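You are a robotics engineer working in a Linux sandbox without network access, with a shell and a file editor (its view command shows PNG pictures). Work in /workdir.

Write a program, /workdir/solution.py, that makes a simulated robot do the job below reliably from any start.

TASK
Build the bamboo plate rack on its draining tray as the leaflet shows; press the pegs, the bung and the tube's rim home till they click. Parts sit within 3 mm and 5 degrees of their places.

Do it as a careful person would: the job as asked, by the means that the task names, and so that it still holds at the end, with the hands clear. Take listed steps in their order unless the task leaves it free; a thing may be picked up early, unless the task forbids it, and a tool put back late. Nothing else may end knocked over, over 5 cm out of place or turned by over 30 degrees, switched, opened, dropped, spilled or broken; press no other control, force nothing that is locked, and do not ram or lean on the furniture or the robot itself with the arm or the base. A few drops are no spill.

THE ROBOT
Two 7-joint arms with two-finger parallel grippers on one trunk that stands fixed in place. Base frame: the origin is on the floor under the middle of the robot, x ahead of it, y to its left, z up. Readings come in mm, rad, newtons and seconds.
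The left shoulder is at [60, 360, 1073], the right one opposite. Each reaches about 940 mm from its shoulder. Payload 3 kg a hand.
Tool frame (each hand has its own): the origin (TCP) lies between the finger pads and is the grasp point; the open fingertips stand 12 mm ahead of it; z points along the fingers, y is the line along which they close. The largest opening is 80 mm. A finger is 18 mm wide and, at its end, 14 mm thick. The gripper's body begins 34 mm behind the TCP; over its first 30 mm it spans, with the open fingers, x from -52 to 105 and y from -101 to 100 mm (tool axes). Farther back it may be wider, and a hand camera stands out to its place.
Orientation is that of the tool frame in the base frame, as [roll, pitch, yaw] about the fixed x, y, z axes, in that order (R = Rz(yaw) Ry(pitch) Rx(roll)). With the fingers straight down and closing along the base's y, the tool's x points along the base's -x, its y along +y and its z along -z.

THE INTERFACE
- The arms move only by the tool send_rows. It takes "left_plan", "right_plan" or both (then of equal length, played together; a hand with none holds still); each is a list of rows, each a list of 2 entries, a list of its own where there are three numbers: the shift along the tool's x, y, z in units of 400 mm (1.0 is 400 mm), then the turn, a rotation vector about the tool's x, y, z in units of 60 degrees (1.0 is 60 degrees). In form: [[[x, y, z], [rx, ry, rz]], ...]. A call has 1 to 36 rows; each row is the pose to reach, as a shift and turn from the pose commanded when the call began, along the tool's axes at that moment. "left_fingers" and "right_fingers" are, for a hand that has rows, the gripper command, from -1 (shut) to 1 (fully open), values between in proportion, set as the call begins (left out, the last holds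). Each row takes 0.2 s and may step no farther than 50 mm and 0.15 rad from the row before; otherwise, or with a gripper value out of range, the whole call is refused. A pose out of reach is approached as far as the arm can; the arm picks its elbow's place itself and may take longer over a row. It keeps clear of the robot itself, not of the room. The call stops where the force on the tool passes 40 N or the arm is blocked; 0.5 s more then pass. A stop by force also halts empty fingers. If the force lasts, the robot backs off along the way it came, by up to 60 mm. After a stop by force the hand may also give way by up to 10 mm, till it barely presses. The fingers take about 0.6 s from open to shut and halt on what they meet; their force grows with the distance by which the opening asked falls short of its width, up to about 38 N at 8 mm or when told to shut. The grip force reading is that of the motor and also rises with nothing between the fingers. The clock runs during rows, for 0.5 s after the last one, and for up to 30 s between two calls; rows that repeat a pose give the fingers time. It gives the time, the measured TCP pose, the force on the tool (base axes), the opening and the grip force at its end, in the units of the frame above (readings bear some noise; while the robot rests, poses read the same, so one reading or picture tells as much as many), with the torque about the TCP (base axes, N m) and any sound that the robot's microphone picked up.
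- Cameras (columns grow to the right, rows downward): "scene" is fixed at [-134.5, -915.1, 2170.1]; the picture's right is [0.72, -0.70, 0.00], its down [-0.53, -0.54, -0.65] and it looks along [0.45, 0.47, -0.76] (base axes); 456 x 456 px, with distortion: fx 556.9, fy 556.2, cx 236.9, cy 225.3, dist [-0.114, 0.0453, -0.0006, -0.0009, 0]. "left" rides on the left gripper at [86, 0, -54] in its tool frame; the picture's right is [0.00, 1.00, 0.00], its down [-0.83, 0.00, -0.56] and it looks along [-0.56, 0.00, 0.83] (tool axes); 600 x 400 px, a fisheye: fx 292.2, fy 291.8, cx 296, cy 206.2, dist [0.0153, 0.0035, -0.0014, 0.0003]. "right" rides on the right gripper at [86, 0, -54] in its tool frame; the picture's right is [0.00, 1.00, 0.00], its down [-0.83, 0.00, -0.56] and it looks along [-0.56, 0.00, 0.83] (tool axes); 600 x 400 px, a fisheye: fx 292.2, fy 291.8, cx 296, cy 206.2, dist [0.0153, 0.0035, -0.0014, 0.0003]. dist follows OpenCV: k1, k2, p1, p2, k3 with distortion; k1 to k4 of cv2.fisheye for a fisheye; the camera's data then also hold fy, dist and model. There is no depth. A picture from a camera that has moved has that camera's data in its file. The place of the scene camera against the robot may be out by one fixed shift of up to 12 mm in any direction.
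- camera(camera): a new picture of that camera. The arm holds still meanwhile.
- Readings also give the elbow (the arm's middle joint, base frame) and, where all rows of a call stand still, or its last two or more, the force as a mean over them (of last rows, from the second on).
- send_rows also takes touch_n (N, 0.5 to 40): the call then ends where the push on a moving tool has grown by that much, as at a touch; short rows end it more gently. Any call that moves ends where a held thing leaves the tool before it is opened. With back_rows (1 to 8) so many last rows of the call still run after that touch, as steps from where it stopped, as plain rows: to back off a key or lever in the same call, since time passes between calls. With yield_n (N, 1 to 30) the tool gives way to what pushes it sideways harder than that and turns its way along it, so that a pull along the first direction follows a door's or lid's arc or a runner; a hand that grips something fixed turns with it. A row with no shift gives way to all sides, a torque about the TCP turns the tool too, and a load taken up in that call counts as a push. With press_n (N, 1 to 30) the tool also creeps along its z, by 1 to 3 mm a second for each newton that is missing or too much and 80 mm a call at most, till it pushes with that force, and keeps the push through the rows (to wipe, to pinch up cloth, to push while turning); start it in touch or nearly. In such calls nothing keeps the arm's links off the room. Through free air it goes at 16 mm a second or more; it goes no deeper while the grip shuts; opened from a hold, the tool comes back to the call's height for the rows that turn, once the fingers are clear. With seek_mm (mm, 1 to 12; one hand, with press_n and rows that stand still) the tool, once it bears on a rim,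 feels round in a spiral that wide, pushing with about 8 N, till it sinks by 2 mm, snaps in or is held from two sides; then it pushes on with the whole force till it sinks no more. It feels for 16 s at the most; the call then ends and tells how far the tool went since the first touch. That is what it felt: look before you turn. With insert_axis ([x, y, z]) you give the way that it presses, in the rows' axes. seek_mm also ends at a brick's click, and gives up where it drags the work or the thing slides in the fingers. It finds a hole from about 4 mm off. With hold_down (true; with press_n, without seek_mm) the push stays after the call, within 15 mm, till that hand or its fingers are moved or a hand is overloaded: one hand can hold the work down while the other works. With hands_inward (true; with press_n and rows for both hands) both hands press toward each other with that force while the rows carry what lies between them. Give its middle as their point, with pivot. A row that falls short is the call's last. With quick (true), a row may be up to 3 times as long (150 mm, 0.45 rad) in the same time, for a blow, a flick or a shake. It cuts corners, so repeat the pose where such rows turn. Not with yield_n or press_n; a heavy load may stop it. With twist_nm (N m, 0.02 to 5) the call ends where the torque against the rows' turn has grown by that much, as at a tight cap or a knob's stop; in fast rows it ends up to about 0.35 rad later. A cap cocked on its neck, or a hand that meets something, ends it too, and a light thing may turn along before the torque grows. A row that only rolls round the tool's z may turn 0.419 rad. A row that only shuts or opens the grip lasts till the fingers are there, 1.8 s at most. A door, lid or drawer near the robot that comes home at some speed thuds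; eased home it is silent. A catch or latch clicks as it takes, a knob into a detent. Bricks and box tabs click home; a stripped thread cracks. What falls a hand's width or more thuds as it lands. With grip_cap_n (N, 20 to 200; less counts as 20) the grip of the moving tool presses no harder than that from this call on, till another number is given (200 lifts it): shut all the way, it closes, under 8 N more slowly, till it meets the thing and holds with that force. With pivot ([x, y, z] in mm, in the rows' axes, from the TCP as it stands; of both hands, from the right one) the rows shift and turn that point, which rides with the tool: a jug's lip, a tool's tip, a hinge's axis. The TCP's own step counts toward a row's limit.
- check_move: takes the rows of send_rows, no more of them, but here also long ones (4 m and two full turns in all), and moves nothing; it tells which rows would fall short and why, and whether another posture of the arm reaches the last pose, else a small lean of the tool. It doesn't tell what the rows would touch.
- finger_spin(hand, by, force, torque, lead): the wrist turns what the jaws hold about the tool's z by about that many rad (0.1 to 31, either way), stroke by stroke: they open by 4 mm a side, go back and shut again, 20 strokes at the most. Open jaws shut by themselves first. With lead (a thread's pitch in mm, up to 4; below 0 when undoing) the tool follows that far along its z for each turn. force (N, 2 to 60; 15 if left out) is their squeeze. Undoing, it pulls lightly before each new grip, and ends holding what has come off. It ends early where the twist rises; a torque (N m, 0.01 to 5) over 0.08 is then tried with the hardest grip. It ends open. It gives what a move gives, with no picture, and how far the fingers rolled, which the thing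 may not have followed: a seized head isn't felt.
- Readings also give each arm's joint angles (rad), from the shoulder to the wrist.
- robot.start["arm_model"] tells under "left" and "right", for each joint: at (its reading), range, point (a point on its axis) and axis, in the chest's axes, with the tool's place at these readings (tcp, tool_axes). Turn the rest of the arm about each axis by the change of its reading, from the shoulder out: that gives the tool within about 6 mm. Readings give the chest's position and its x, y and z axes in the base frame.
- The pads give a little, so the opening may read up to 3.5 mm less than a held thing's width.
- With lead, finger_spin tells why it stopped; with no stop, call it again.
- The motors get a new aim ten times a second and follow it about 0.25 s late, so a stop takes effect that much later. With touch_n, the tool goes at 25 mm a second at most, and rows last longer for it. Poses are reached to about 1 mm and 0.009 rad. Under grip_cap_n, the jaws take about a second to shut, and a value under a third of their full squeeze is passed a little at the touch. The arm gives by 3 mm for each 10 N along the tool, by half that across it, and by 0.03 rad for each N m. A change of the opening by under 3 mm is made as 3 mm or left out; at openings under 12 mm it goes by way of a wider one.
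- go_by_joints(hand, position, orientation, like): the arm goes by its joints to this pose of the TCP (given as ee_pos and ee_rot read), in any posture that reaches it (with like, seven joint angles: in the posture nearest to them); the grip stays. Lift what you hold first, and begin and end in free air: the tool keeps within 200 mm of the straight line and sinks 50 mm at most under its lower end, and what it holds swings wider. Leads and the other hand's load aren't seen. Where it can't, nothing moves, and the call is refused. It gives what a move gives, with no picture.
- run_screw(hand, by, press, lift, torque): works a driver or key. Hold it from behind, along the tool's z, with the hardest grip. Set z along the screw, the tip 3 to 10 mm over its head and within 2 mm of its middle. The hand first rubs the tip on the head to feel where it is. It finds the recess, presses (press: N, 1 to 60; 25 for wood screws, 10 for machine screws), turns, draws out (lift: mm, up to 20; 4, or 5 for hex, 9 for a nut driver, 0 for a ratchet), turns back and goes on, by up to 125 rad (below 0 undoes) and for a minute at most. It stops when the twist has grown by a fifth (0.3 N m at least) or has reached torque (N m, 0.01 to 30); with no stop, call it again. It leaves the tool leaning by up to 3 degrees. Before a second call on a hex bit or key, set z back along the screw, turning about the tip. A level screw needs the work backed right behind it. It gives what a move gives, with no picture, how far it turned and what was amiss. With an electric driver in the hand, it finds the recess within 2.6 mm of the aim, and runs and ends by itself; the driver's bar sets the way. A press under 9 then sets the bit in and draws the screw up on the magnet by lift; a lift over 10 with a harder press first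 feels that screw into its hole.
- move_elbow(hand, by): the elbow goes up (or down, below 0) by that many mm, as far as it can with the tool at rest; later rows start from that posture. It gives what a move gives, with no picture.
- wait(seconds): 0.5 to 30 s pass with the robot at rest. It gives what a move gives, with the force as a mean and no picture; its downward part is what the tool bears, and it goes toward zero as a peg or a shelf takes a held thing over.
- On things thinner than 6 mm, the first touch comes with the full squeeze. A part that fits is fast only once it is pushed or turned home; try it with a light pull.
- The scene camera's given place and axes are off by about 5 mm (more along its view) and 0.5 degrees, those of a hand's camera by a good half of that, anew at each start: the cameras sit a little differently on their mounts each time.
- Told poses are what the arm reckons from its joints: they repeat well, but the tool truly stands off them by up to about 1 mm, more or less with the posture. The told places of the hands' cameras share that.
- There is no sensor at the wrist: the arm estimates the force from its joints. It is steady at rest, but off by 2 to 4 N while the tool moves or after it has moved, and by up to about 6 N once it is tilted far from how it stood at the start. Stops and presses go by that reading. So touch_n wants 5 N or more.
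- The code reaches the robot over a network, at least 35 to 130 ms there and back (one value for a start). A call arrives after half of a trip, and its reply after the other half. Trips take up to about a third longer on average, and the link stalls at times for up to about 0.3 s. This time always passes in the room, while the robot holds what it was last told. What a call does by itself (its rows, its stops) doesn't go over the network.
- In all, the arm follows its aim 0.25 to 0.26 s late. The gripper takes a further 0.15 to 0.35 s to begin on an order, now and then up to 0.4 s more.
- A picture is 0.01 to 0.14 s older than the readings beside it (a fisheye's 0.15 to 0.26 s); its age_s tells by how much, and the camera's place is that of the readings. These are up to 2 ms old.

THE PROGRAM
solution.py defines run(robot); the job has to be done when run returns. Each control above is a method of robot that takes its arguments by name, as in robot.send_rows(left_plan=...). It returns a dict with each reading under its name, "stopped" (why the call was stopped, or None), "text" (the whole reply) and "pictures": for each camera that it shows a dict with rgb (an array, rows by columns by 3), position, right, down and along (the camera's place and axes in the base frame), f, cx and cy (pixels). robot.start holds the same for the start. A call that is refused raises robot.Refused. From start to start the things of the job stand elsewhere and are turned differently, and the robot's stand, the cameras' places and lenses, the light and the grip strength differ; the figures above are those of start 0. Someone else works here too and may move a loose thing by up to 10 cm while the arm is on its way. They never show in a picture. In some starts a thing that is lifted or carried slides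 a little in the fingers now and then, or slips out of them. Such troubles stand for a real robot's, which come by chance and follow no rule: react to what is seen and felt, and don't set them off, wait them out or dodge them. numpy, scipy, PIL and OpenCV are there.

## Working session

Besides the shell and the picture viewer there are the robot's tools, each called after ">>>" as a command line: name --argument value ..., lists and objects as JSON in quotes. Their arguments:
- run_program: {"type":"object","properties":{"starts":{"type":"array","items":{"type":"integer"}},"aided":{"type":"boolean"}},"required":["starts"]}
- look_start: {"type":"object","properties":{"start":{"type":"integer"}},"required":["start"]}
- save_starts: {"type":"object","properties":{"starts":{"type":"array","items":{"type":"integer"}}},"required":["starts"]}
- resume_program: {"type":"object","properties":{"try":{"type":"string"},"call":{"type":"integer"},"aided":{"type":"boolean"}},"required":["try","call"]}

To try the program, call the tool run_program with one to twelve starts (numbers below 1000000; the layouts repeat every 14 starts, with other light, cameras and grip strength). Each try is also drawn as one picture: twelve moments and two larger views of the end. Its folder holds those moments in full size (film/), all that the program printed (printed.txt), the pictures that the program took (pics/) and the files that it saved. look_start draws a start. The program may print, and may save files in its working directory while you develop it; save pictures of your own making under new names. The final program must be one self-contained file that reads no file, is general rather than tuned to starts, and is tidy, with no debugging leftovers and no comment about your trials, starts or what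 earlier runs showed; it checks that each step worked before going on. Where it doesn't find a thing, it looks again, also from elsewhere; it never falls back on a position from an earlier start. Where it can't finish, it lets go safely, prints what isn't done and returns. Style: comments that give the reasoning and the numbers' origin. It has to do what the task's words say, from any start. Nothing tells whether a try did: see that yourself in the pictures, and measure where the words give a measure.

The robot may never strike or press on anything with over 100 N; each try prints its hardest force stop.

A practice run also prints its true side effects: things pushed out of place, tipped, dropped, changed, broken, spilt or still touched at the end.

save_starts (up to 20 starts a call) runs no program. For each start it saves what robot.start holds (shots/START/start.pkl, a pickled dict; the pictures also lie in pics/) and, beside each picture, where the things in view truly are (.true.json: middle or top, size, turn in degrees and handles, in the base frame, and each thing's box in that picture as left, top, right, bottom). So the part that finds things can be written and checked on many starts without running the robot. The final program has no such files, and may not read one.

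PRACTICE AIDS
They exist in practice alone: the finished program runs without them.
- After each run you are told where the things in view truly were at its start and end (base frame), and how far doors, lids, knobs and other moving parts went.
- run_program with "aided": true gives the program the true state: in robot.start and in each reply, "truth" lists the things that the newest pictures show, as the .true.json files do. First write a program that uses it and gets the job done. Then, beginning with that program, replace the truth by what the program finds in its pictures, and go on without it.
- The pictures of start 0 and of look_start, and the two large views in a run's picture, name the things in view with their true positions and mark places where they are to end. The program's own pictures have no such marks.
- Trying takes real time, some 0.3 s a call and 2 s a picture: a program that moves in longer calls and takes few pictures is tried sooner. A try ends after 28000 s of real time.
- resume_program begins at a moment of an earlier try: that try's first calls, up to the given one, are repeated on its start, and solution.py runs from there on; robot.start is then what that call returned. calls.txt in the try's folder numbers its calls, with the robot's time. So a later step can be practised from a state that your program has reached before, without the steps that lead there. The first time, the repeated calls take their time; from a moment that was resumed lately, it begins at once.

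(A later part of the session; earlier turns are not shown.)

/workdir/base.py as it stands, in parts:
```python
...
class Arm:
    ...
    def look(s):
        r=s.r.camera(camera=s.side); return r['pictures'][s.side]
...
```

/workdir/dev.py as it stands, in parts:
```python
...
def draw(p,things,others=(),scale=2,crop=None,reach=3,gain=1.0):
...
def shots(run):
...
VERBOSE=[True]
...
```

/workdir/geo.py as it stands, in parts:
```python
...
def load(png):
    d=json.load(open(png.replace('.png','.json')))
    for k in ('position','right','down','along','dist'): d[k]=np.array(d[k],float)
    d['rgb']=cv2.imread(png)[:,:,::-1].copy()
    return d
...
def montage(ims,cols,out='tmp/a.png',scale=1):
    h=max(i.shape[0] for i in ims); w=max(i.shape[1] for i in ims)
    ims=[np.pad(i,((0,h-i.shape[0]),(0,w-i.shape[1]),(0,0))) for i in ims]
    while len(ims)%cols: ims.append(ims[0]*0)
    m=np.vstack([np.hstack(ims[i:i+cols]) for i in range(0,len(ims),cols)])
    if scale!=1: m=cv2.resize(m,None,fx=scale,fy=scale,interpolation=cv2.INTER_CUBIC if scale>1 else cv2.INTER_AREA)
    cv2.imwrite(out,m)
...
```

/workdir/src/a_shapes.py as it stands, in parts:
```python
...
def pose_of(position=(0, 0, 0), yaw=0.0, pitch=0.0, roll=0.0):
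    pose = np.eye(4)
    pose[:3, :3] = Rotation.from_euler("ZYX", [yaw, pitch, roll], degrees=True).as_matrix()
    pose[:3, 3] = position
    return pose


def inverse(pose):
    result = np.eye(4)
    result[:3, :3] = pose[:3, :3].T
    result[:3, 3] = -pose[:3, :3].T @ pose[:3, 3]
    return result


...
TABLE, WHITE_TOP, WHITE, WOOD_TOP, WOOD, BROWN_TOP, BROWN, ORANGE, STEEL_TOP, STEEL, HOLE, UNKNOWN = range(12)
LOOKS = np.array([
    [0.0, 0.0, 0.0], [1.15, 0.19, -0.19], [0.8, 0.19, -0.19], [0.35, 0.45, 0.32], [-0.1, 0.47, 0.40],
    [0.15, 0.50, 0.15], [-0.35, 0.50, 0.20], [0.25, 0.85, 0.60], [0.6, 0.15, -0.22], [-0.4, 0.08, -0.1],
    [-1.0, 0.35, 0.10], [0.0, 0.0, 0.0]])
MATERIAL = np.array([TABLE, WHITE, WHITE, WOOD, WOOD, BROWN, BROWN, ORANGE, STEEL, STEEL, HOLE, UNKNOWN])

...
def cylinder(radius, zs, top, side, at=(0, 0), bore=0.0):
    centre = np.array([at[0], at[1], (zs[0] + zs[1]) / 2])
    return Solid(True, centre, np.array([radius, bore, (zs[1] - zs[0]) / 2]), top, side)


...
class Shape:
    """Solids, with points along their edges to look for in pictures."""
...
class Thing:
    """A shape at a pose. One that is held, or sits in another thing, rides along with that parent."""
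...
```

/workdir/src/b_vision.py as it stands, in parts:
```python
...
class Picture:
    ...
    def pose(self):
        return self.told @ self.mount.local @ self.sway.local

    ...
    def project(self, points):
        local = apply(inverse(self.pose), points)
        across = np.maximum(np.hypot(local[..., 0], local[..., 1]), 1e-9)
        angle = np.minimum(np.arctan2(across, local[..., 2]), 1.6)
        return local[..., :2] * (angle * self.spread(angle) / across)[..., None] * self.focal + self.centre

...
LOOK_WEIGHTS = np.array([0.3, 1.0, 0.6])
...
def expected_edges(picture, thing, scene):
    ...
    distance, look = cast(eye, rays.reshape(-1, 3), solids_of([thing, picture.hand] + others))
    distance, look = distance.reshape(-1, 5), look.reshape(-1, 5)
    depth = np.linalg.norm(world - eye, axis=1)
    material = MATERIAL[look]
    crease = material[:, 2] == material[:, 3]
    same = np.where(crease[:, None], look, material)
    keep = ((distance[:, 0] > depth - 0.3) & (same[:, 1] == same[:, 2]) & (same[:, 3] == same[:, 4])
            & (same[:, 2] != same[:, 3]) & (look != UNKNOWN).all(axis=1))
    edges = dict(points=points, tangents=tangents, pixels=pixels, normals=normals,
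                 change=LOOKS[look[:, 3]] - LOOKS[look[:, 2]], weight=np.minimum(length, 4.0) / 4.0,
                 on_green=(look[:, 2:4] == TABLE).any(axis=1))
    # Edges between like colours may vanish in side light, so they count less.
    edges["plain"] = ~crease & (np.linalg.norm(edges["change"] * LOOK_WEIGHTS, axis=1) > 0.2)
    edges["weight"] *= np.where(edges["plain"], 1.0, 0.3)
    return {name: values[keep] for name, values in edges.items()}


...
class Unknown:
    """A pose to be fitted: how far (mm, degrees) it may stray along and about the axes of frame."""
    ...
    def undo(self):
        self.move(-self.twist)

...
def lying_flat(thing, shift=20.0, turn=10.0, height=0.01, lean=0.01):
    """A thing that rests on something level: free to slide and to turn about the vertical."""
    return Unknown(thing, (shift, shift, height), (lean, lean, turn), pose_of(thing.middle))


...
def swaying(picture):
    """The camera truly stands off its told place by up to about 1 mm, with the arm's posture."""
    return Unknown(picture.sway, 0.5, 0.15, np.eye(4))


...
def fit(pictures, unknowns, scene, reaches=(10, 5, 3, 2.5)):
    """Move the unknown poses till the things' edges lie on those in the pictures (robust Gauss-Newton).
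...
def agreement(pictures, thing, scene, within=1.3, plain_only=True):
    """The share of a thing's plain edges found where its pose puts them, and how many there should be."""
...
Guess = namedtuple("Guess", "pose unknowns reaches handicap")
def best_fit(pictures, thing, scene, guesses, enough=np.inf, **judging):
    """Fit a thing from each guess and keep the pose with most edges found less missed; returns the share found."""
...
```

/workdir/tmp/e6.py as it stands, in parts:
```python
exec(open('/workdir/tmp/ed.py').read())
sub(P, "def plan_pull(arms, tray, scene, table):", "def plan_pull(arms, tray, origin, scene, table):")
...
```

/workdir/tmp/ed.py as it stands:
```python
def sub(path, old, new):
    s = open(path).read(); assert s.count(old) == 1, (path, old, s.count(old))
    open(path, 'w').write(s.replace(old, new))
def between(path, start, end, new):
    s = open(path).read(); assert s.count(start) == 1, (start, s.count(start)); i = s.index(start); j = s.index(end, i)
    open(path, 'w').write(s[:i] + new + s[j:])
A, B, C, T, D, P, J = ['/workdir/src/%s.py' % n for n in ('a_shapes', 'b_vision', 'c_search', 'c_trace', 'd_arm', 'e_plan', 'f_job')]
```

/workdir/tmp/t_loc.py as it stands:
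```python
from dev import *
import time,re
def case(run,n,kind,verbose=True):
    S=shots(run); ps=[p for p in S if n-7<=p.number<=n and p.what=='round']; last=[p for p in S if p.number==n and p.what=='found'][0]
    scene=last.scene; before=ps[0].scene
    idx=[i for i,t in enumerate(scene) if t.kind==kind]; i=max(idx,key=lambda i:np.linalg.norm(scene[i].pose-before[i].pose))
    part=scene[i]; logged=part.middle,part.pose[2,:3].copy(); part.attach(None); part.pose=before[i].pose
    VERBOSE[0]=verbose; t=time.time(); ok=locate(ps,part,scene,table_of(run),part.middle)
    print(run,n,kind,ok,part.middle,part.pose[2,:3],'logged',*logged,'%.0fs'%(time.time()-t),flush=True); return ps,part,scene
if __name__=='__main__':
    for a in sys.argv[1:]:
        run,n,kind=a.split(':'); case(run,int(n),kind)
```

View /workdir/tmp/a.png

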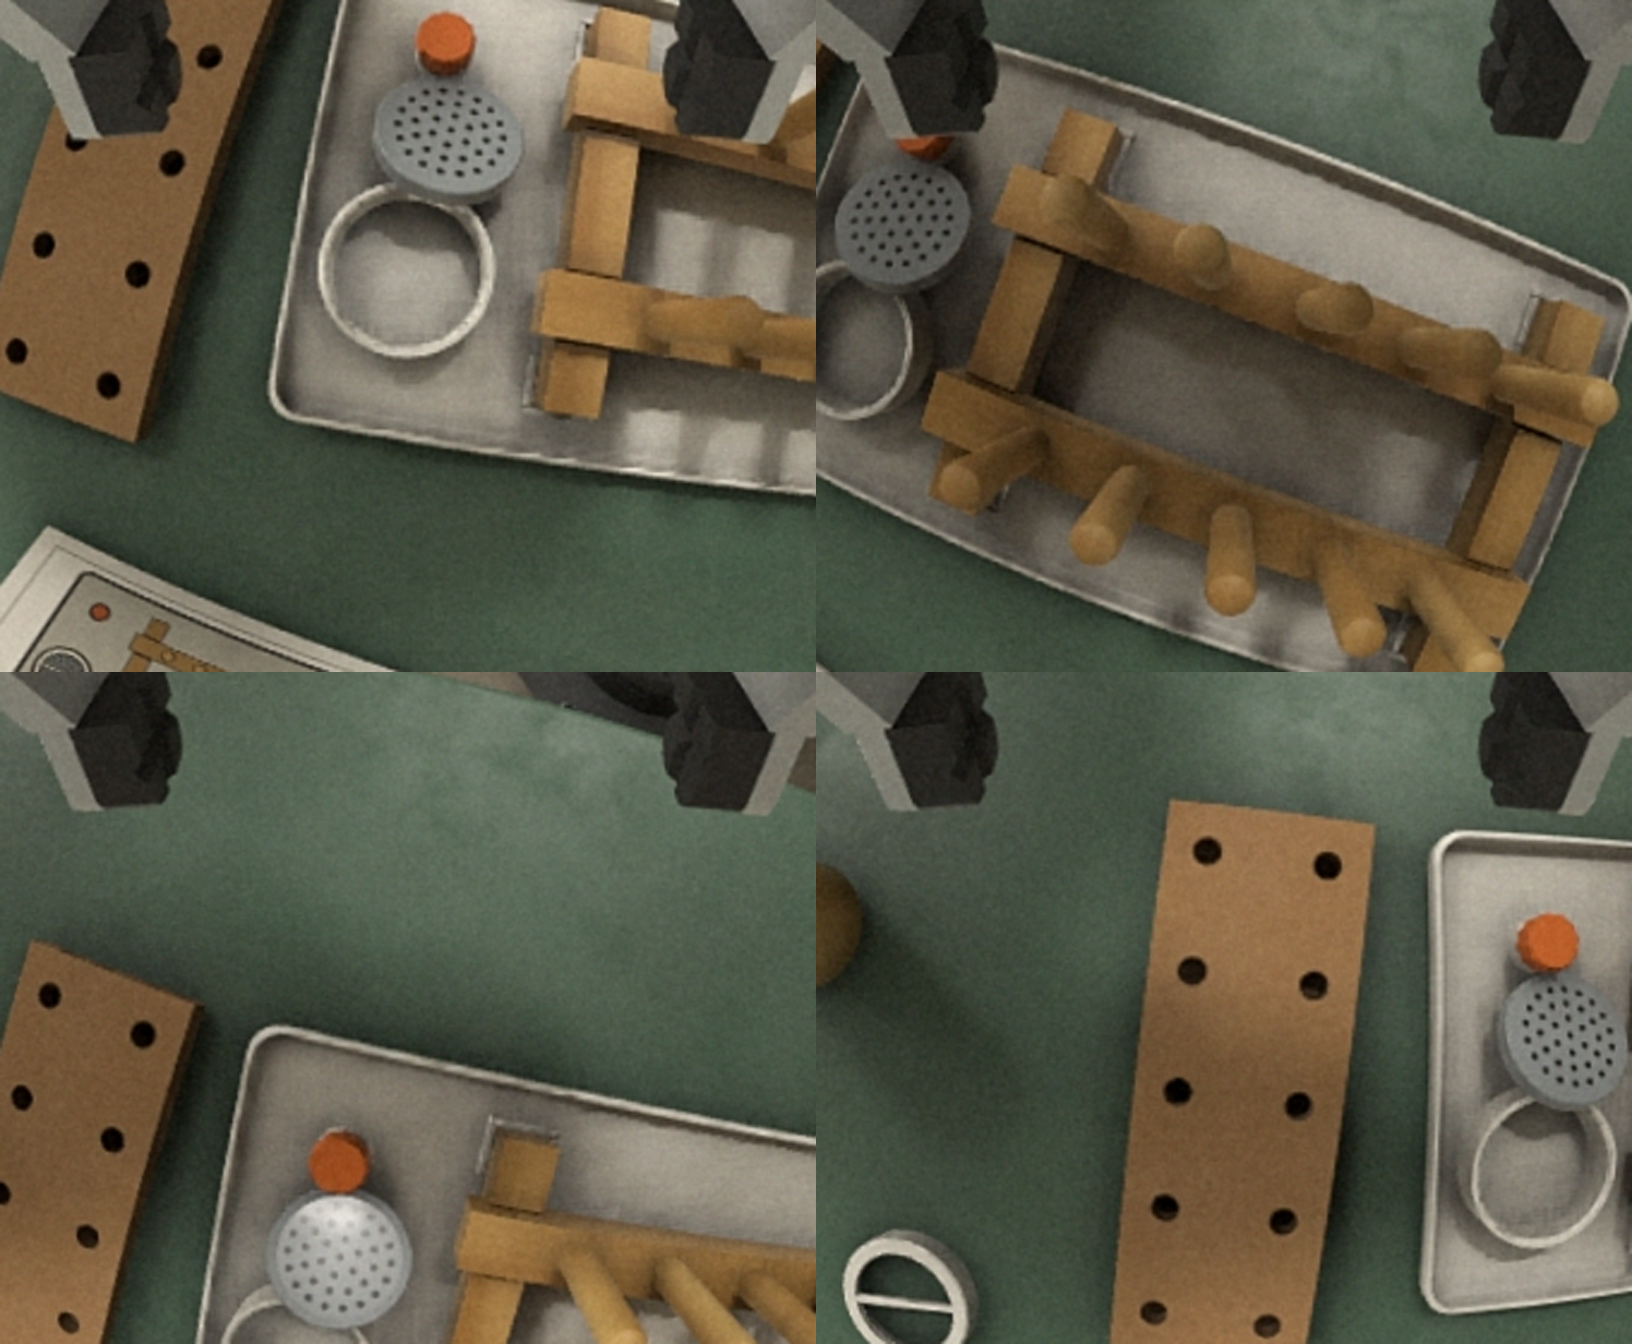

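```bash
cd /workdir; cat > tmp/e1.py <<'EOF'
exec(open('tmp/ed.py').read())
sub(A, '''MATERIAL = np.array(''', '''# Steel mirrors the light, so beside white it may be the brighter or the darker; but it is always a little bluer.
STEEL_BESIDE_WHITE = np.array([0.0, -0.065, -0.08])
MATERIAL = np.array(''')
between(B, '''    edges = dict(points=points, tangents=tangents, pixels=pixels, normals=normals,''', '''    return {name: values[keep] for name, values in edges.items()}''',
'''    change, sides = LOOKS[look[:, 3]] - LOOKS[look[:, 2]], material[:, 2:4]
    by_hue = (sides == STEEL).any(axis=1) & (sides == WHITE).any(axis=1)
    change[by_hue] = np.where(sides[by_hue, 1:] == STEEL, 1, -1) * STEEL_BESIDE_WHITE
    # Edges between like colours may vanish in side light, so they count less.
    plain = by_hue | ~crease & (np.linalg.norm(change * LOOK_WEIGHTS, axis=1) > 0.2)
    edges = dict(points=points, tangents=tangents, pixels=pixels, normals=normals, change=change, plain=plain,
                 weight=np.minimum(length, 4.0) / 4.0 * np.where(plain, 1.0, 0.3), on_green=(sides == TABLE).any(axis=1))
''')
EOF
python3 tmp/e1.py; for n in 396 422 440; do ./py tmp/t_loc.py 049_start99:$n:sieve 2>&1 | cut -c1-400; done
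```

```text
   trace sieve 0.92 [ 739.22 -213.8   765.29] [ 0.97 -0.2   0.17]
   fits sieve ((0.23 115.83) (0.62 177.93) (0.56 181.54) (0.56 170.16) (0.59 179.10) (0.62 173.74) (0.60 177.88) (0.74 181.84) (0.75 181.51) (0.75 179.29) (0.63 183.30) (0.61 182.19) (0.57 183.11) (0.57 169.74) (0.55 170.69) (0.54 169.34) (0.52 172.98) (0.69 177.37) (0.61 188.19))
   fits sieve ((0.37 80.31) (0.36 152.14) (0.75 182.02) (0.05 116.18))
   votes (0.63 0.80 0.47 0.72)
049_start99 396 sieve True [ 740.12 -213.32  757.25] [-0.35 -0.23  0.91] logged [ 758.95 -219.26  744.53] [-0. -0.  1.] 3s
   trace sieve 0.95 [ 737.95 -213.86  763.82] [ 0.93 -0.07  0.37]
   fits sieve ((0.26 132.92) (0.48 166.48) (0.52 185.32) (0.57 181.11) (0.56 185.01) (0.62 181.82) (0.61 188.64) (0.71 181.92) (0.69 186.34) (0.74 186.87) (0.63 196.68) (0.63 184.93) (0.57 185.80) (0.57 179.71) (0.57 180.69) (0.52 163.24) (0.51 169.37) (0.59 185.22) (0.52 196.61))
   fits sieve ((0.38 87.34) (0.31 150.41) (0.72 186.73) (0.05 113.42))
   votes (0.73 0.76 0.76 0.83)
049_start99 422 sieve True [ 740.15 -213.44  757.49] [-0.42  0.05  0.91] logged [ 758.95 -219.26  744.53] [-0. -0.  1.] 3s
   trace sieve 0.93 [ 739.75 -209.22  764.83] [-0.93 -0.09 -0.35]
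   fits sieve ((0.25 129.18) (0.54 173.46) (0.52 172.39) (0.58 178.09) (0.57 177.08) (0.63 180.01) (0.63 181.15) (0.74 179.59) (0.73 184.25) (0.75 183.99) (0.75 184.18) (0.72 181.90) (0.59 185.09) (0.53 173.23) (0.60 179.73) (0.52 166.63) (0.56 173.60) (0.71 177.63) (0.56 190.17))
   fits sieve ((0.35 84.11) (0.34 157.94) (0.74 184.60) (0.03 112.29))
   votes (0.62 0.78 0.39 0.74)
049_start99 440 sieve True [ 740.12 -213.23  757.71] [-0.42  0.05  0.91] logged [ 758.95 -219.26  744.53] [-0. -0.  1.] 3s
```

```bash
cd /workdir; cat > tmp/t_fp.py <<'EOF'
from dev import *
VERBOSE[0]=False
import itertools
# false positives: a sieve guessed on the bare tray
runs=sorted(glob.glob('runs/04[6-9]*/shots.pkl'))
done=0
for f in runs:
    run=os.path.basename(os.path.dirname(f))
    raw=pickle.load(open(f,'rb'))
    ns=[s['number'] for s in raw if s['what']=='found']
    if not ns or 'start99' in run: continue
    S=shots(run)
    for n in ns[:2]:
        ps=[p for p in S if n-7<=p.number<=n and p.what=='round']; last=[p for p in S if p.number==n and p.what=='found'][0]
        scene=[t for t in last.scene if t.kind!='sieve']; tray=scene[0]
        out=[]
        for at in ((122,34,3.5),(122,34,22.5),(125,-10,3.5),(-40,0,3.5),(0,60,3.5)):
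            s=Thing('sieve',tray.pose@pose_of(at))
            sh=best_fit(ps,s,scene+[s],[Guess(s.pose,lambda:[Unknown(s,4.0,8.0,pose_of(s.middle))]+[swaying(p) for p in ps],(9,5,3),0)],plain_only=False)
            out.append('%.2f/%d'%(sh,agreement(ps,s,scene+[s],plain_only=False)[1]))
        print(run,n,last.kind,out,flush=True); done+=1
    if done>22: break
EOF
./py tmp/t_fp.py
```

```text
046_start67 106 foot ['0.22/57', '0.19/142', '0.07/139', '0.00/194', '0.05/148']
047_start71 392 tube ['0.57/30', '0.48/92', '0.04/93', '0.41/11', '0.00/9']
047_start72 41 tube ['0.00/28', '0.06/67', '0.02/98', '0.00/74', '0.00/34']
047_start74 336 tray ['0.14/40', '0.28/134', '0.11/144', '0.04/108', '0.25/70']
047_start77 105 foot ['0.25/53', '0.28/168', '0.06/158', '0.00/197', '0.00/183']
047_start79 139 rail ['0.00/76', '0.19/116', '0.01/136', '0.01/69', '0.25/36']
047_start80 438 tube ['0.00/0', '0.08/34', '0.12/84', '0.10/108', '0.10/67']
048_start82 72 foot ['0.00/14', '0.12/37', '0.00/27', '0.00/165', '0.00/165']
048_start82 371 peg ['0.00/16', '0.02/27', '0.04/67', '0.07/42', '0.04/18']
048_start83 490 sieve ['0.00/14', '0.28/33', '0.00/46', '0.15/4', '0.00/0']
048_start83 529 tube ['0.11/30', '0.45/103', '0.01/108', '0.02/15', '0.09/22']
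048_start85 42 bung ['0.00/27', '0.27/39', '0.01/43', '0.00/31', '0.00/31']
048_start87 378 sieve ['0.00/27', '0.07/72', '0.09/42', '0.06/8', '0.00/6']
048_start90 145 rail ['0.17/33', '0.07/81', '0.06/63', '0.01/39', '0.01/72']
049_start102 77 foot ['0.00/35', '0.36/63', '0.00/59', '0.00/147', '0.00/89']
049_start91 95 foot ['0.14/61', '0.28/145', '0.05/126', '0.02/149', '0.00/193']
049_start92 355 sieve ['0.10/29', '0.24/103', '0.02/109', '0.39/12', '0.03/12']
049_start93 348 peg ['0.32/52', '0.21/157', '0.02/131', '0.13/26', '0.18/68']
049_start93 370 peg ['0.40/52', '0.14/148', '0.01/132', '0.04/29', '0.18/64']
049_start95 54 bung ['0.02/42', '0.07/116', '0.13/72', '0.00/75', '0.00/106']
049_start95 77 bung ['0.00/12', '0.09/22', '0.10/9', '0.00/15', '0.00/28']
049_start96 56 bung ['0.00/0', '0.00/0', '0.00/4', '0.00/55', '0.00/0']
049_start96 79 bung ['0.00/0', '0.00/0', '0.00/0', '0.00/32', '0.00/10']
```

```bash
cd /workdir; cat tmp/log.py; cat > tmp/t_hs.py <<'EOF'
from dev import *
VERBOSE[0]=False
runs=sorted(glob.glob('runs/04[89]*/shots.pkl'))
for f in runs:
    run=os.path.basename(os.path.dirname(f))
    S=[p for p in shots(run) if p.kind=='sieve' and p.what=='sight']
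    out=[]
    for p in S[:2]:
        part=[t for t in p.scene if t.kind=='sieve'][0]; tray=p.scene[0]
        b=inverse(tray.pose)@part.pose; s0=agreement([p],part,p.scene)
        fit([p],[swaying(p),Unknown(part,(2,2,.3),1.0,pose_of(part.pose[:3,3])),lying_flat(tray,1,.5)],p.scene,(8,4,3,2.5))
        a=inverse(tray.pose)@part.pose; s1=agreement([p],part,p.scene)
        out.append('%.2f/%d->%.2f d=%s'%(*s0,s1[0],(a-b)[:3,3]))
    taps=[l.split()[3] for l in open(os.path.dirname(f)+'/log.txt') if ' tap sieve' in l]
    print(run,out,len(taps),flush=True)
EOF
./py tmp/t_hs.py
```

```text
# ---- development logging (not part of the final program) ----
import pickle, traceback
np.set_printoptions(precision=2, suppress=True, linewidth=200, legacy='1.25')
_log = open("log.txt", "w"); _shots = []; _job = []
def _fmt(w):
    if isinstance(w, (tuple, list)): return "(" + " ".join(_fmt(x) for x in w) + ")"
    if isinstance(w, (float, np.floating)): return "%.2f" % w
    if isinstance(w, Thing): return w.kind
    if isinstance(w, Picture): return "pic%d" % w.number
    return str(w)
def _state():
    job = _job[0]
    return [(t.kind, t.pose, job.scene.index(t.parent) if t.parent in job.scene else (t.parent.side if isinstance(t.parent, Arm) else None)) for t in job.scene]
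def note(*words):
    print(" ".join(_fmt(w) for w in words), file=_log, flush=True)
    for w in words:
        if isinstance(w, Picture):
            _shots.append(dict(what=words[0], kind=_fmt(words[1]), number=w.number, tool=w.tool, gap=w.gap_, mount=w.mount.local.copy(), sway=w.sway.local.copy(), scene=_state(),
                               mounts={a.side: a.mount.local.copy() for a in _job[0].arms}, table=_job[0].table, working=getattr(_job[0].working, 'side', None),
                               columns={_job[0].scene.index(t): c for t, c in _job[0].columns.items() if t in _job[0].scene}))
_call, _count = Link.call, [0]
def _logged(self, name, **a):
    try: r = _call(self, name, **a)
    except Exception as e:
        print("   REFUSED", name, e, file=_log, flush=True); raise
    _count[0] += 1
    if name != "camera":
        side = a.get("hand") or ("left" if "left_plan" in a else "right")
        extra = {k: v for k, v in a.items() if "plan" not in k and k not in ("insert_axis", "position", "orientation", "like")}
        keys = ("mean force", "allow a turn", "time", "_ee_", "_ft_", "_finger_gap", "_grasp_force", "_joint", "_elbow", "chest")
        text = " | ".join(l for l in r["text"].splitlines() if not any(k in l.split(":")[0] for k in keys))
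        text = text.replace("the force on the tool changed by as much as was asked; the commanded pose now lies on the row's line, as far along as the tool got", "TOUCH")
        text = text.replace("it sank and bears again, or is held from two sides; the commanded pose is now the measured one", "SANK").replace("tool went since the first touch", "went")
        extra = {k.replace(side + "_", ""): (round(v, 2) if isinstance(v, float) else v) for k, v in extra.items()}
        print("   #%d t%.1f %s %s n%d %s p%s F%s q3=%.2f gap%.1f %s" % (_count[0], r["time"], name[:4], side[0], len(a.get(side + "_plan", [])), extra or "",
              np.round(r[side + "_ee_pos"], 1), np.round(r[side + "_ft_force"], 1), r[side + "_joint angles"][2], r[side + "_finger_gap"], text), file=_log, flush=True)
    return r
Link.call = _logged
_picture = Arm.picture
def _numbered(self):
    p = _picture(self); p.number = _count[0]; p.gap_ = self.gap; return p
Arm.picture = _numbered
_init = Job.__init__
def _keep(self, robot):
    _init(self, robot); _job.append(self)
Job.__init__ = _keep
_run = run
def run(robot):
    try: _run(robot)
    except Exception:
        traceback.print_exc(file=_log); print("CRASH", traceback.format_exc()[-300:])
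    finally:
        _log.flush(); pickle.dump(_shots, open("shots.pkl", "wb"))
048_start76 ['0.69/71->0.92 d=[-0.38 -0.35 -0.05]', '0.67/70->0.90 d=[-0.51 -0.45 -0.08]'] 0
048_start81 ['0.18/66->0.31 d=[ 0.74 -0.37  0.  ]', '0.17/70->0.43 d=[ 1.48 -1.39 -0.01]'] 0
048_start82 ['0.35/72->0.40 d=[-0.54 -0.89 -0.02]', '0.02/70->0.78 d=[-3.03 -1.37 -0.06]'] 0
048_start83 ['0.46/63->0.91 d=[-1.97  0.07 -0.09]', '0.48/65->0.93 d=[-1.83 -0.01 -0.11]'] 0
048_start84 ['0.17/59->0.59 d=[-3.69  0.19 -0.03]', '0.10/61->0.55 d=[-2.86  0.49 -0.05]'] 0
048_start85 ['0.45/61->0.84 d=[-1.87  0.34 -0.07]', '0.46/65->0.94 d=[-1.72  0.24 -0.13]'] 0
048_start86 ['0.42/63->0.80 d=[-1.63  0.31 -0.08]', '0.45/66->0.90 d=[-1.64  0.68 -0.07]'] 0
048_start87 ['0.34/66->0.55 d=[-0.3  -1.62 -0.03]', '0.44/65->0.83 d=[-0.54 -1.14  0.  ]'] 0
048_start88 ['0.54/66->0.96 d=[-1.28 -0.24 -0.07]', '0.54/66->0.93 d=[-1.33 -0.27 -0.07]'] 0
048_start89 ['0.48/62->0.93 d=[-1.46  0.33 -0.05]', '0.51/66->0.90 d=[-1.25  0.71 -0.09]'] 0
048_start90 ['0.61/69->0.89 d=[-0.64 -0.55 -0.11]', '0.54/68->0.82 d=[-0.78 -0.59 -0.12]'] 0
049_start100 ['0.47/65->0.89 d=[-1.7   0.29 -0.08]', '0.42/66->0.92 d=[-1.68  0.25 -0.11]'] 0
049_start101 ['0.45/64->0.87 d=[-1.55  0.71 -0.11]', '0.49/65->0.91 d=[-1.79  0.13 -0.11]'] 0
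049_start102 ['0.41/56->0.87 d=[-1.33  0.25 -0.05]', '0.52/65->0.82 d=[-1.14  0.23 -0.08]'] 0
049_start91 ['0.50/63->0.89 d=[ 0.39 -0.68 -0.09]', '0.45/68->0.69 d=[-0.75 -0.85 -0.07]'] 0
049_start92 ['0.13/71->0.71 d=[-3.59  0.97 -0.01]', '0.57/70->0.83 d=[-0.56 -0.34 -0.05]'] 0
049_start93 ['0.86/67->0.86 d=[-0.04  0.05  0.03]', '0.75/66->0.90 d=[-0.47  0.21 -0.04]'] 0
049_start94 ['0.39/69->0.76 d=[-0.79 -0.42 -0.07]', '0.48/70->0.64 d=[-0.43 -0.11 -0.08]'] 0
049_start95 ['0.07/67->0.33 d=[ 1.14 -0.32  0.02]', '0.21/69->0.34 d=[ 1.59 -1.02  0.01]'] 0
049_start96 ['0.43/62->0.52 d=[ 0.05 -0.64 -0.04]', '0.10/68->0.52 d=[-2.29 -0.21  0.03]'] 0
049_start97 ['0.45/63->0.91 d=[-1.43  0.28 -0.08]', '0.49/65->0.94 d=[-1.53  0.09 -0.12]'] 0
049_start98 ['0.80/55->0.87 d=[ 0.14  0.01 -0.05]', '0.33/55->0.68 d=[ 0.97 -0.42 -0.03]'] 0
049_start99 [] 0
```

```bash
cd /workdir; for f in runs/04[89]*/log.txt; do echo "$(dirname $f | cut -c6-) $(grep -E '^tap sieve' $f | awk '{printf "%s ", $3}') | $(grep -E '^pressed sieve' $f | awk '{printf "%s ", $4}')"; done; cat > tmp/t_hs2.py <<'EOF'
from dev import *
VERBOSE[0]=False
ims=[]
for run in sys.argv[1:]:
    p=[p for p in shots(run) if p.kind=='sieve' and p.what=='sight'][1]
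    part=[t for t in p.scene if t.kind=='sieve'][0]; tray=p.scene[0]
    def d():
        im=draw(p,[part],p.scene,scale=4,gain=1.2); c=p.project(part.middle)*4; H,W=im.shape[:2]; x,y=int(W-c[0]),int(H-c[1]); return np.ascontiguousarray(im[max(y-330,0):y+330,x-400:x+400])
    ims.append(d())
    fit([p],[swaying(p),Unknown(part,(2,2,.3),1.0,pose_of(part.pose[:3,3])),lying_flat(tray,1,.5)],p.scene,(8,4,3,2.5))
    ims.append(d())
montage(ims,2)
EOF
./py tmp/t_hs2.py 048_start83 048_start84
```

```text
048_start76 -0.80  | 0.16 
048_start81 -0.37  | 0.81 
048_start82 0.78  | 0.73 
048_start83 2.40 2.89 1.99 2.19 2.39 2.10 2.00 2.09 1.99 2.09 2.19 3.09 1.89 1.99 2.14 1.93 2.23 2.13 2.33 1.84 2.43 2.13 2.14 4.63 2.03 2.13 2.13 1.83 1.83 3.13 2.33 2.02 2.23 2.03 3.93 2.53 1.83 4.02 2.22 2.02 1.22  | 1.90 
048_start84 3.50 3.52 3.60 3.80 1.62  | 0.32 
048_start85 0.69  | 0.58 
048_start86 1.90 1.69  | 1.70 
048_start87 -0.25  | 0.60 
048_start88 -0.22  | 0.35 
048_start89 0.79  | 0.89 
048_start90 -0.42  | 0.83 
049_start100 1.85 1.34  | 0.88 
049_start101 2.68 2.87 0.36  | 1.58 
049_start102 0.07  | -0.57 
049_start91 -0.15  | 1.02 
049_start92 -0.04  | 1.10 
049_start93 -0.05  | 0.61 
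049_start94 -0.41  | 0.04 
049_start95 0.01  | 0.69 
049_start96 1.42  | 0.96 
049_start97 0.74  | 0.66 
049_start98 -0.59  | 0.61 
049_start99  | -8.70 -8.40 -8.80 -8.91 -9.01 
```

View /workdir/tmp/a.png

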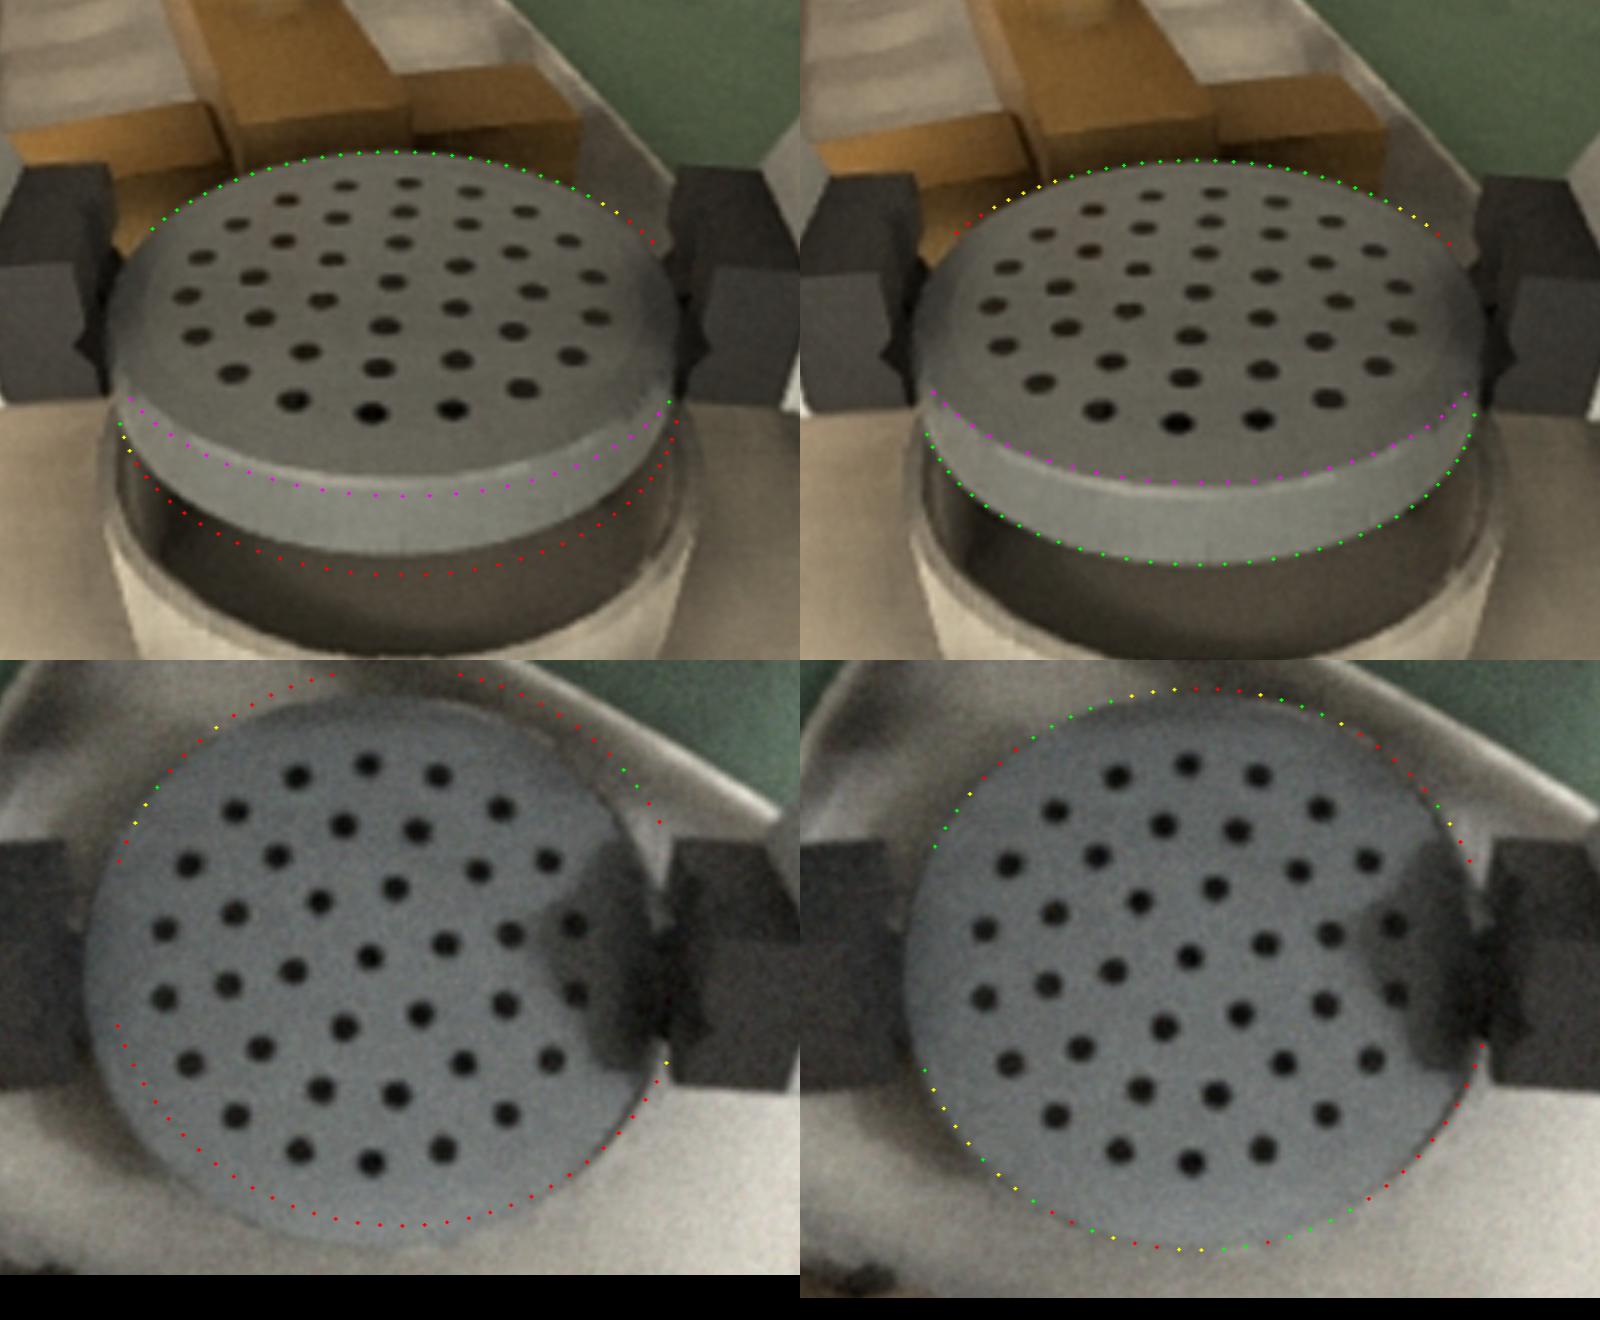

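```bash
cd /workdir; ./py tmp/t_hs2.py 048_start81 049_start95 048_start82; ./py -c "
import cv2; im=cv2.imread('tmp/a.png'); cv2.imwrite('tmp/a.png',cv2.resize(im,None,fx=.7,fy=.7,interpolation=cv2.INTER_AREA))"
```

```text
(no output)
```

View /workdir/tmp/a.png

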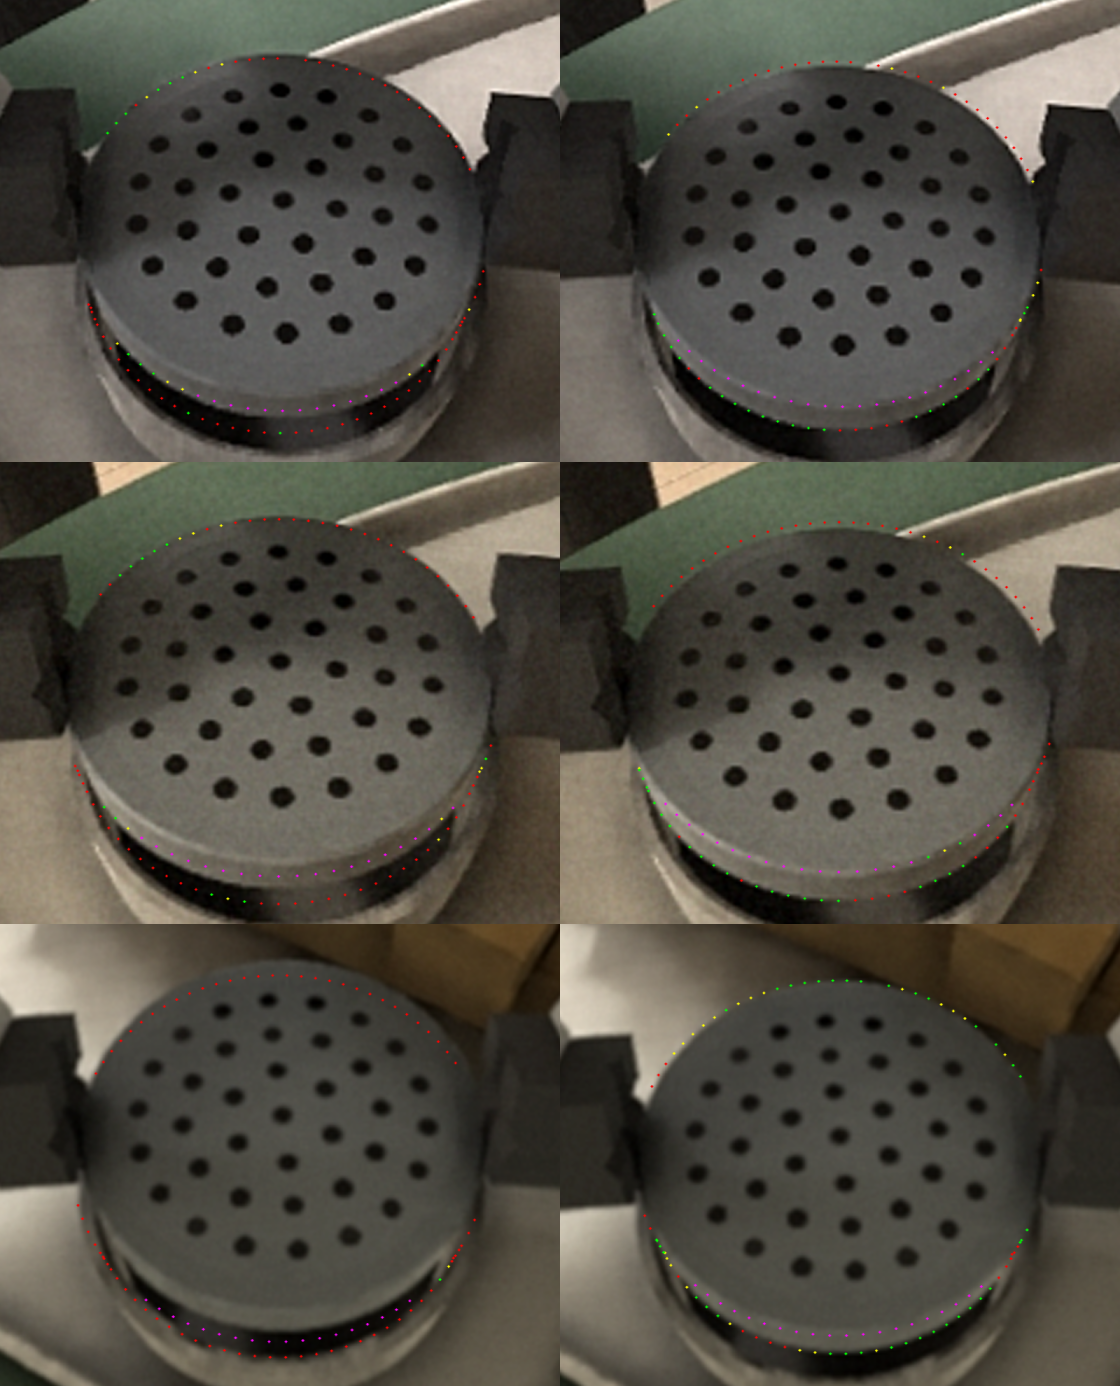

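```bash
cd /workdir; cat > tmp/t_hs3.py <<'EOF'
from dev import *
VERBOSE[0]=False
ims=[]
for run in sys.argv[1:]:
    p=[p for p in shots(run) if p.kind=='sieve' and p.what=='refit'][0]
    part=[t for t in p.scene if t.kind=='sieve'][0]
    im=draw(p,[part],p.scene,scale=5,gain=1.4); c=p.project(part.middle)*5; H,W=im.shape[:2]; x,y=int(W-c[0]),int(H-c[1]); ims.append(np.ascontiguousarray(im[max(y-280,0):y+280,x-340:x+340]))
montage(ims,2)
EOF
./py tmp/t_hs3.py 048_start81 049_start95 048_start83 048_start85
```

```text
(no output)
```

View /workdir/tmp/a.png

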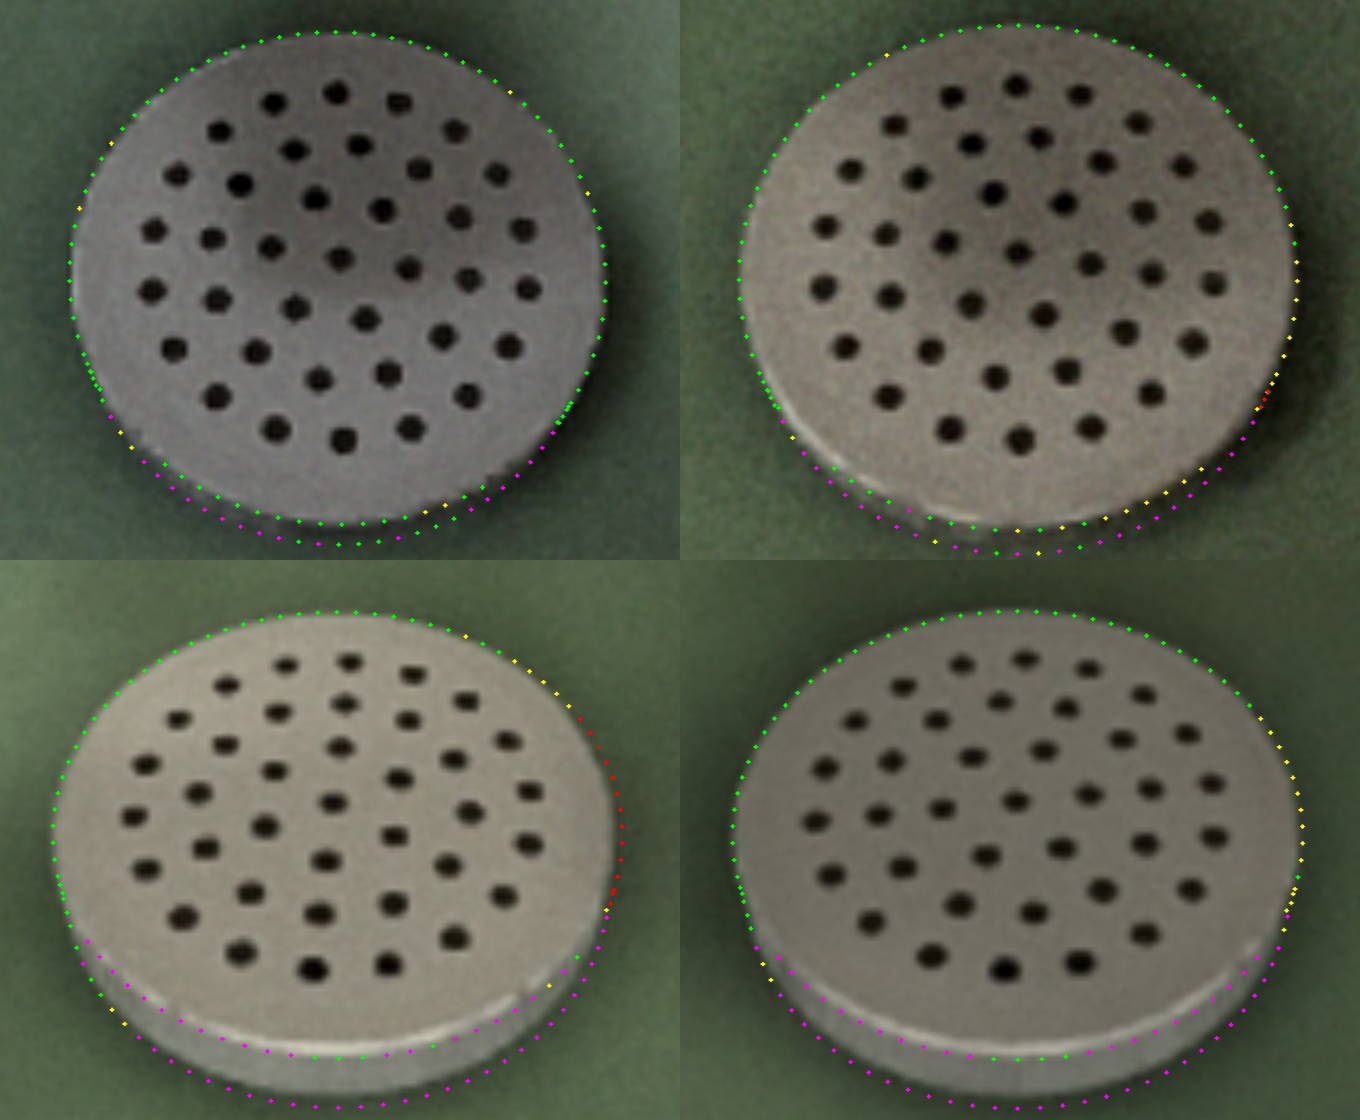

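```bash
cd /workdir; cat > tmp/t_hs4.py <<'EOF'
from dev import *
VERBOSE[0]=False
runs=sorted(glob.glob('runs/04[89]*/shots.pkl'))
P=[]
for f in runs:
    run=os.path.basename(os.path.dirname(f))
    P+=[p for p in shots(run) if p.kind=='sieve' and p.what=='sight'][1:2]
for r,lo,hi in [(27,0,9),(27,1,9),(27,2,9),(26.8,1,8.8),(26.8,1.6,8.8),(26.8,2.2,8.8),(26.6,1,8.8),(26.6,1.6,8.8),(26.6,2.2,8.8),(26.4,1.5,8.8),(26.8,1.6,8.3),(26.2,1.5,8.8)]:
    sh=Shape([cylinder(r,(lo,hi),STEEL_TOP,STEEL)],step=2.0); out=[]; ds=[]
    for p in P:
        part=[t for t in p.scene if t.kind=='sieve'][0]; tray=p.scene[0]; part.shape=sh; b=inverse(tray.pose)@part.pose
        U=[swaying(p),Unknown(part,(2,2,.3),1.0,pose_of(part.pose[:3,3])),lying_flat(tray,1,.5)]
        fit([p],U,p.scene,(8,4,3,2.5)); out.append(agreement([p],part,p.scene,within=0.6)[0]); ds.append((inverse(tray.pose)@part.pose-b)[:2,3])
        for u in U: u.undo()
    print(r,lo,hi,'%.3f'%np.mean(out),np.round(np.linalg.norm(ds,axis=1),1),flush=True)
EOF
./py tmp/t_hs4.py
```

```text
27 0 9 0.599 [0.7 2.  3.3 1.8 2.9 1.7 1.8 1.3 1.4 1.4 1.  1.7 1.8 1.2 1.1 0.7 0.5 0.4 1.9 2.3 1.5 1.1]
27 1 9 0.669 [0.4 1.8 3.2 1.2 2.9 1.1 1.1 0.7 0.8 0.8 0.7 1.1 1.2 0.5 0.9 0.4 0.7 0.5 1.3 3.1 1.  1.1]
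27 2 9 0.678 [0.1 1.5 3.  0.7 2.9 0.6 0.4 0.3 0.4 0.4 0.4 0.5 0.7 0.1 0.5 0.1 1.2 0.3 1.2 2.8 0.5 1.1]
26.8 1 8.8 0.750 [0.2 1.5 3.1 1.1 2.9 1.1 0.8 0.5 0.6 0.7 0.5 1.  1.1 0.4 0.6 0.2 0.8 0.4 1.4 2.9 0.9 0.8]
26.8 1.6 8.8 0.754 [0.1 1.4 3.  0.8 2.9 0.7 0.4 0.2 0.4 0.4 0.4 0.7 0.8 0.1 0.5 0.1 1.1 0.3 1.2 2.7 0.6 0.8]
26.8 2.2 8.8 0.753 [0.1 1.2 2.9 0.6 2.9 0.5 0.2 0.4 0.5 0.4 0.2 0.3 0.5 0.3 0.3 0.2 1.5 0.1 1.  2.6 0.4 0.8]
26.6 1 8.8 0.737 [0.1 1.3 2.9 0.9 3.  0.8 0.6 0.3 0.5 0.5 0.4 0.8 0.8 0.3 0.4 0.2 1.  0.3 1.2 2.7 0.7 0.6]
26.6 1.6 8.8 0.742 [0.1 1.2 2.8 0.6 3.  0.6 0.3 0.1 0.5 0.3 0.2 0.4 0.5 0.1 0.3 0.2 1.3 0.1 1.  2.6 0.4 0.6]
26.6 2.2 8.8 0.734 [0.3 1.1 2.7 0.5 3.  0.3 0.3 0.5 0.7 0.4 0.1 0.1 0.3 0.4 0.2 0.4 1.7 0.1 0.8 2.4 0.3 0.6]
26.4 1.5 8.8 0.659 [0.3 1.  2.6 0.5 3.2 0.4 0.3 0.2 0.5 0.3 0.1 0.3 0.4 0.3 0.2 0.3 1.5 0.2 0.9 2.4 0.3 0.5]
26.8 1.6 8.3 0.746 [0.1 1.4 3.  0.9 2.9 0.9 0.5 0.1 0.5 0.6 0.4 0.8 0.9 0.3 0.5 0.2 1.1 0.3 1.2 2.8 0.7 0.7]
26.2 1.5 8.8 0.547 [0.7 0.7 2.3 0.4 3.3 0.4 0.3 0.6 0.6 0.3 0.2 0.1 0.2 0.5 0.4 0.6 1.7 0.6 0.8 2.1 0.3 0.2]
```

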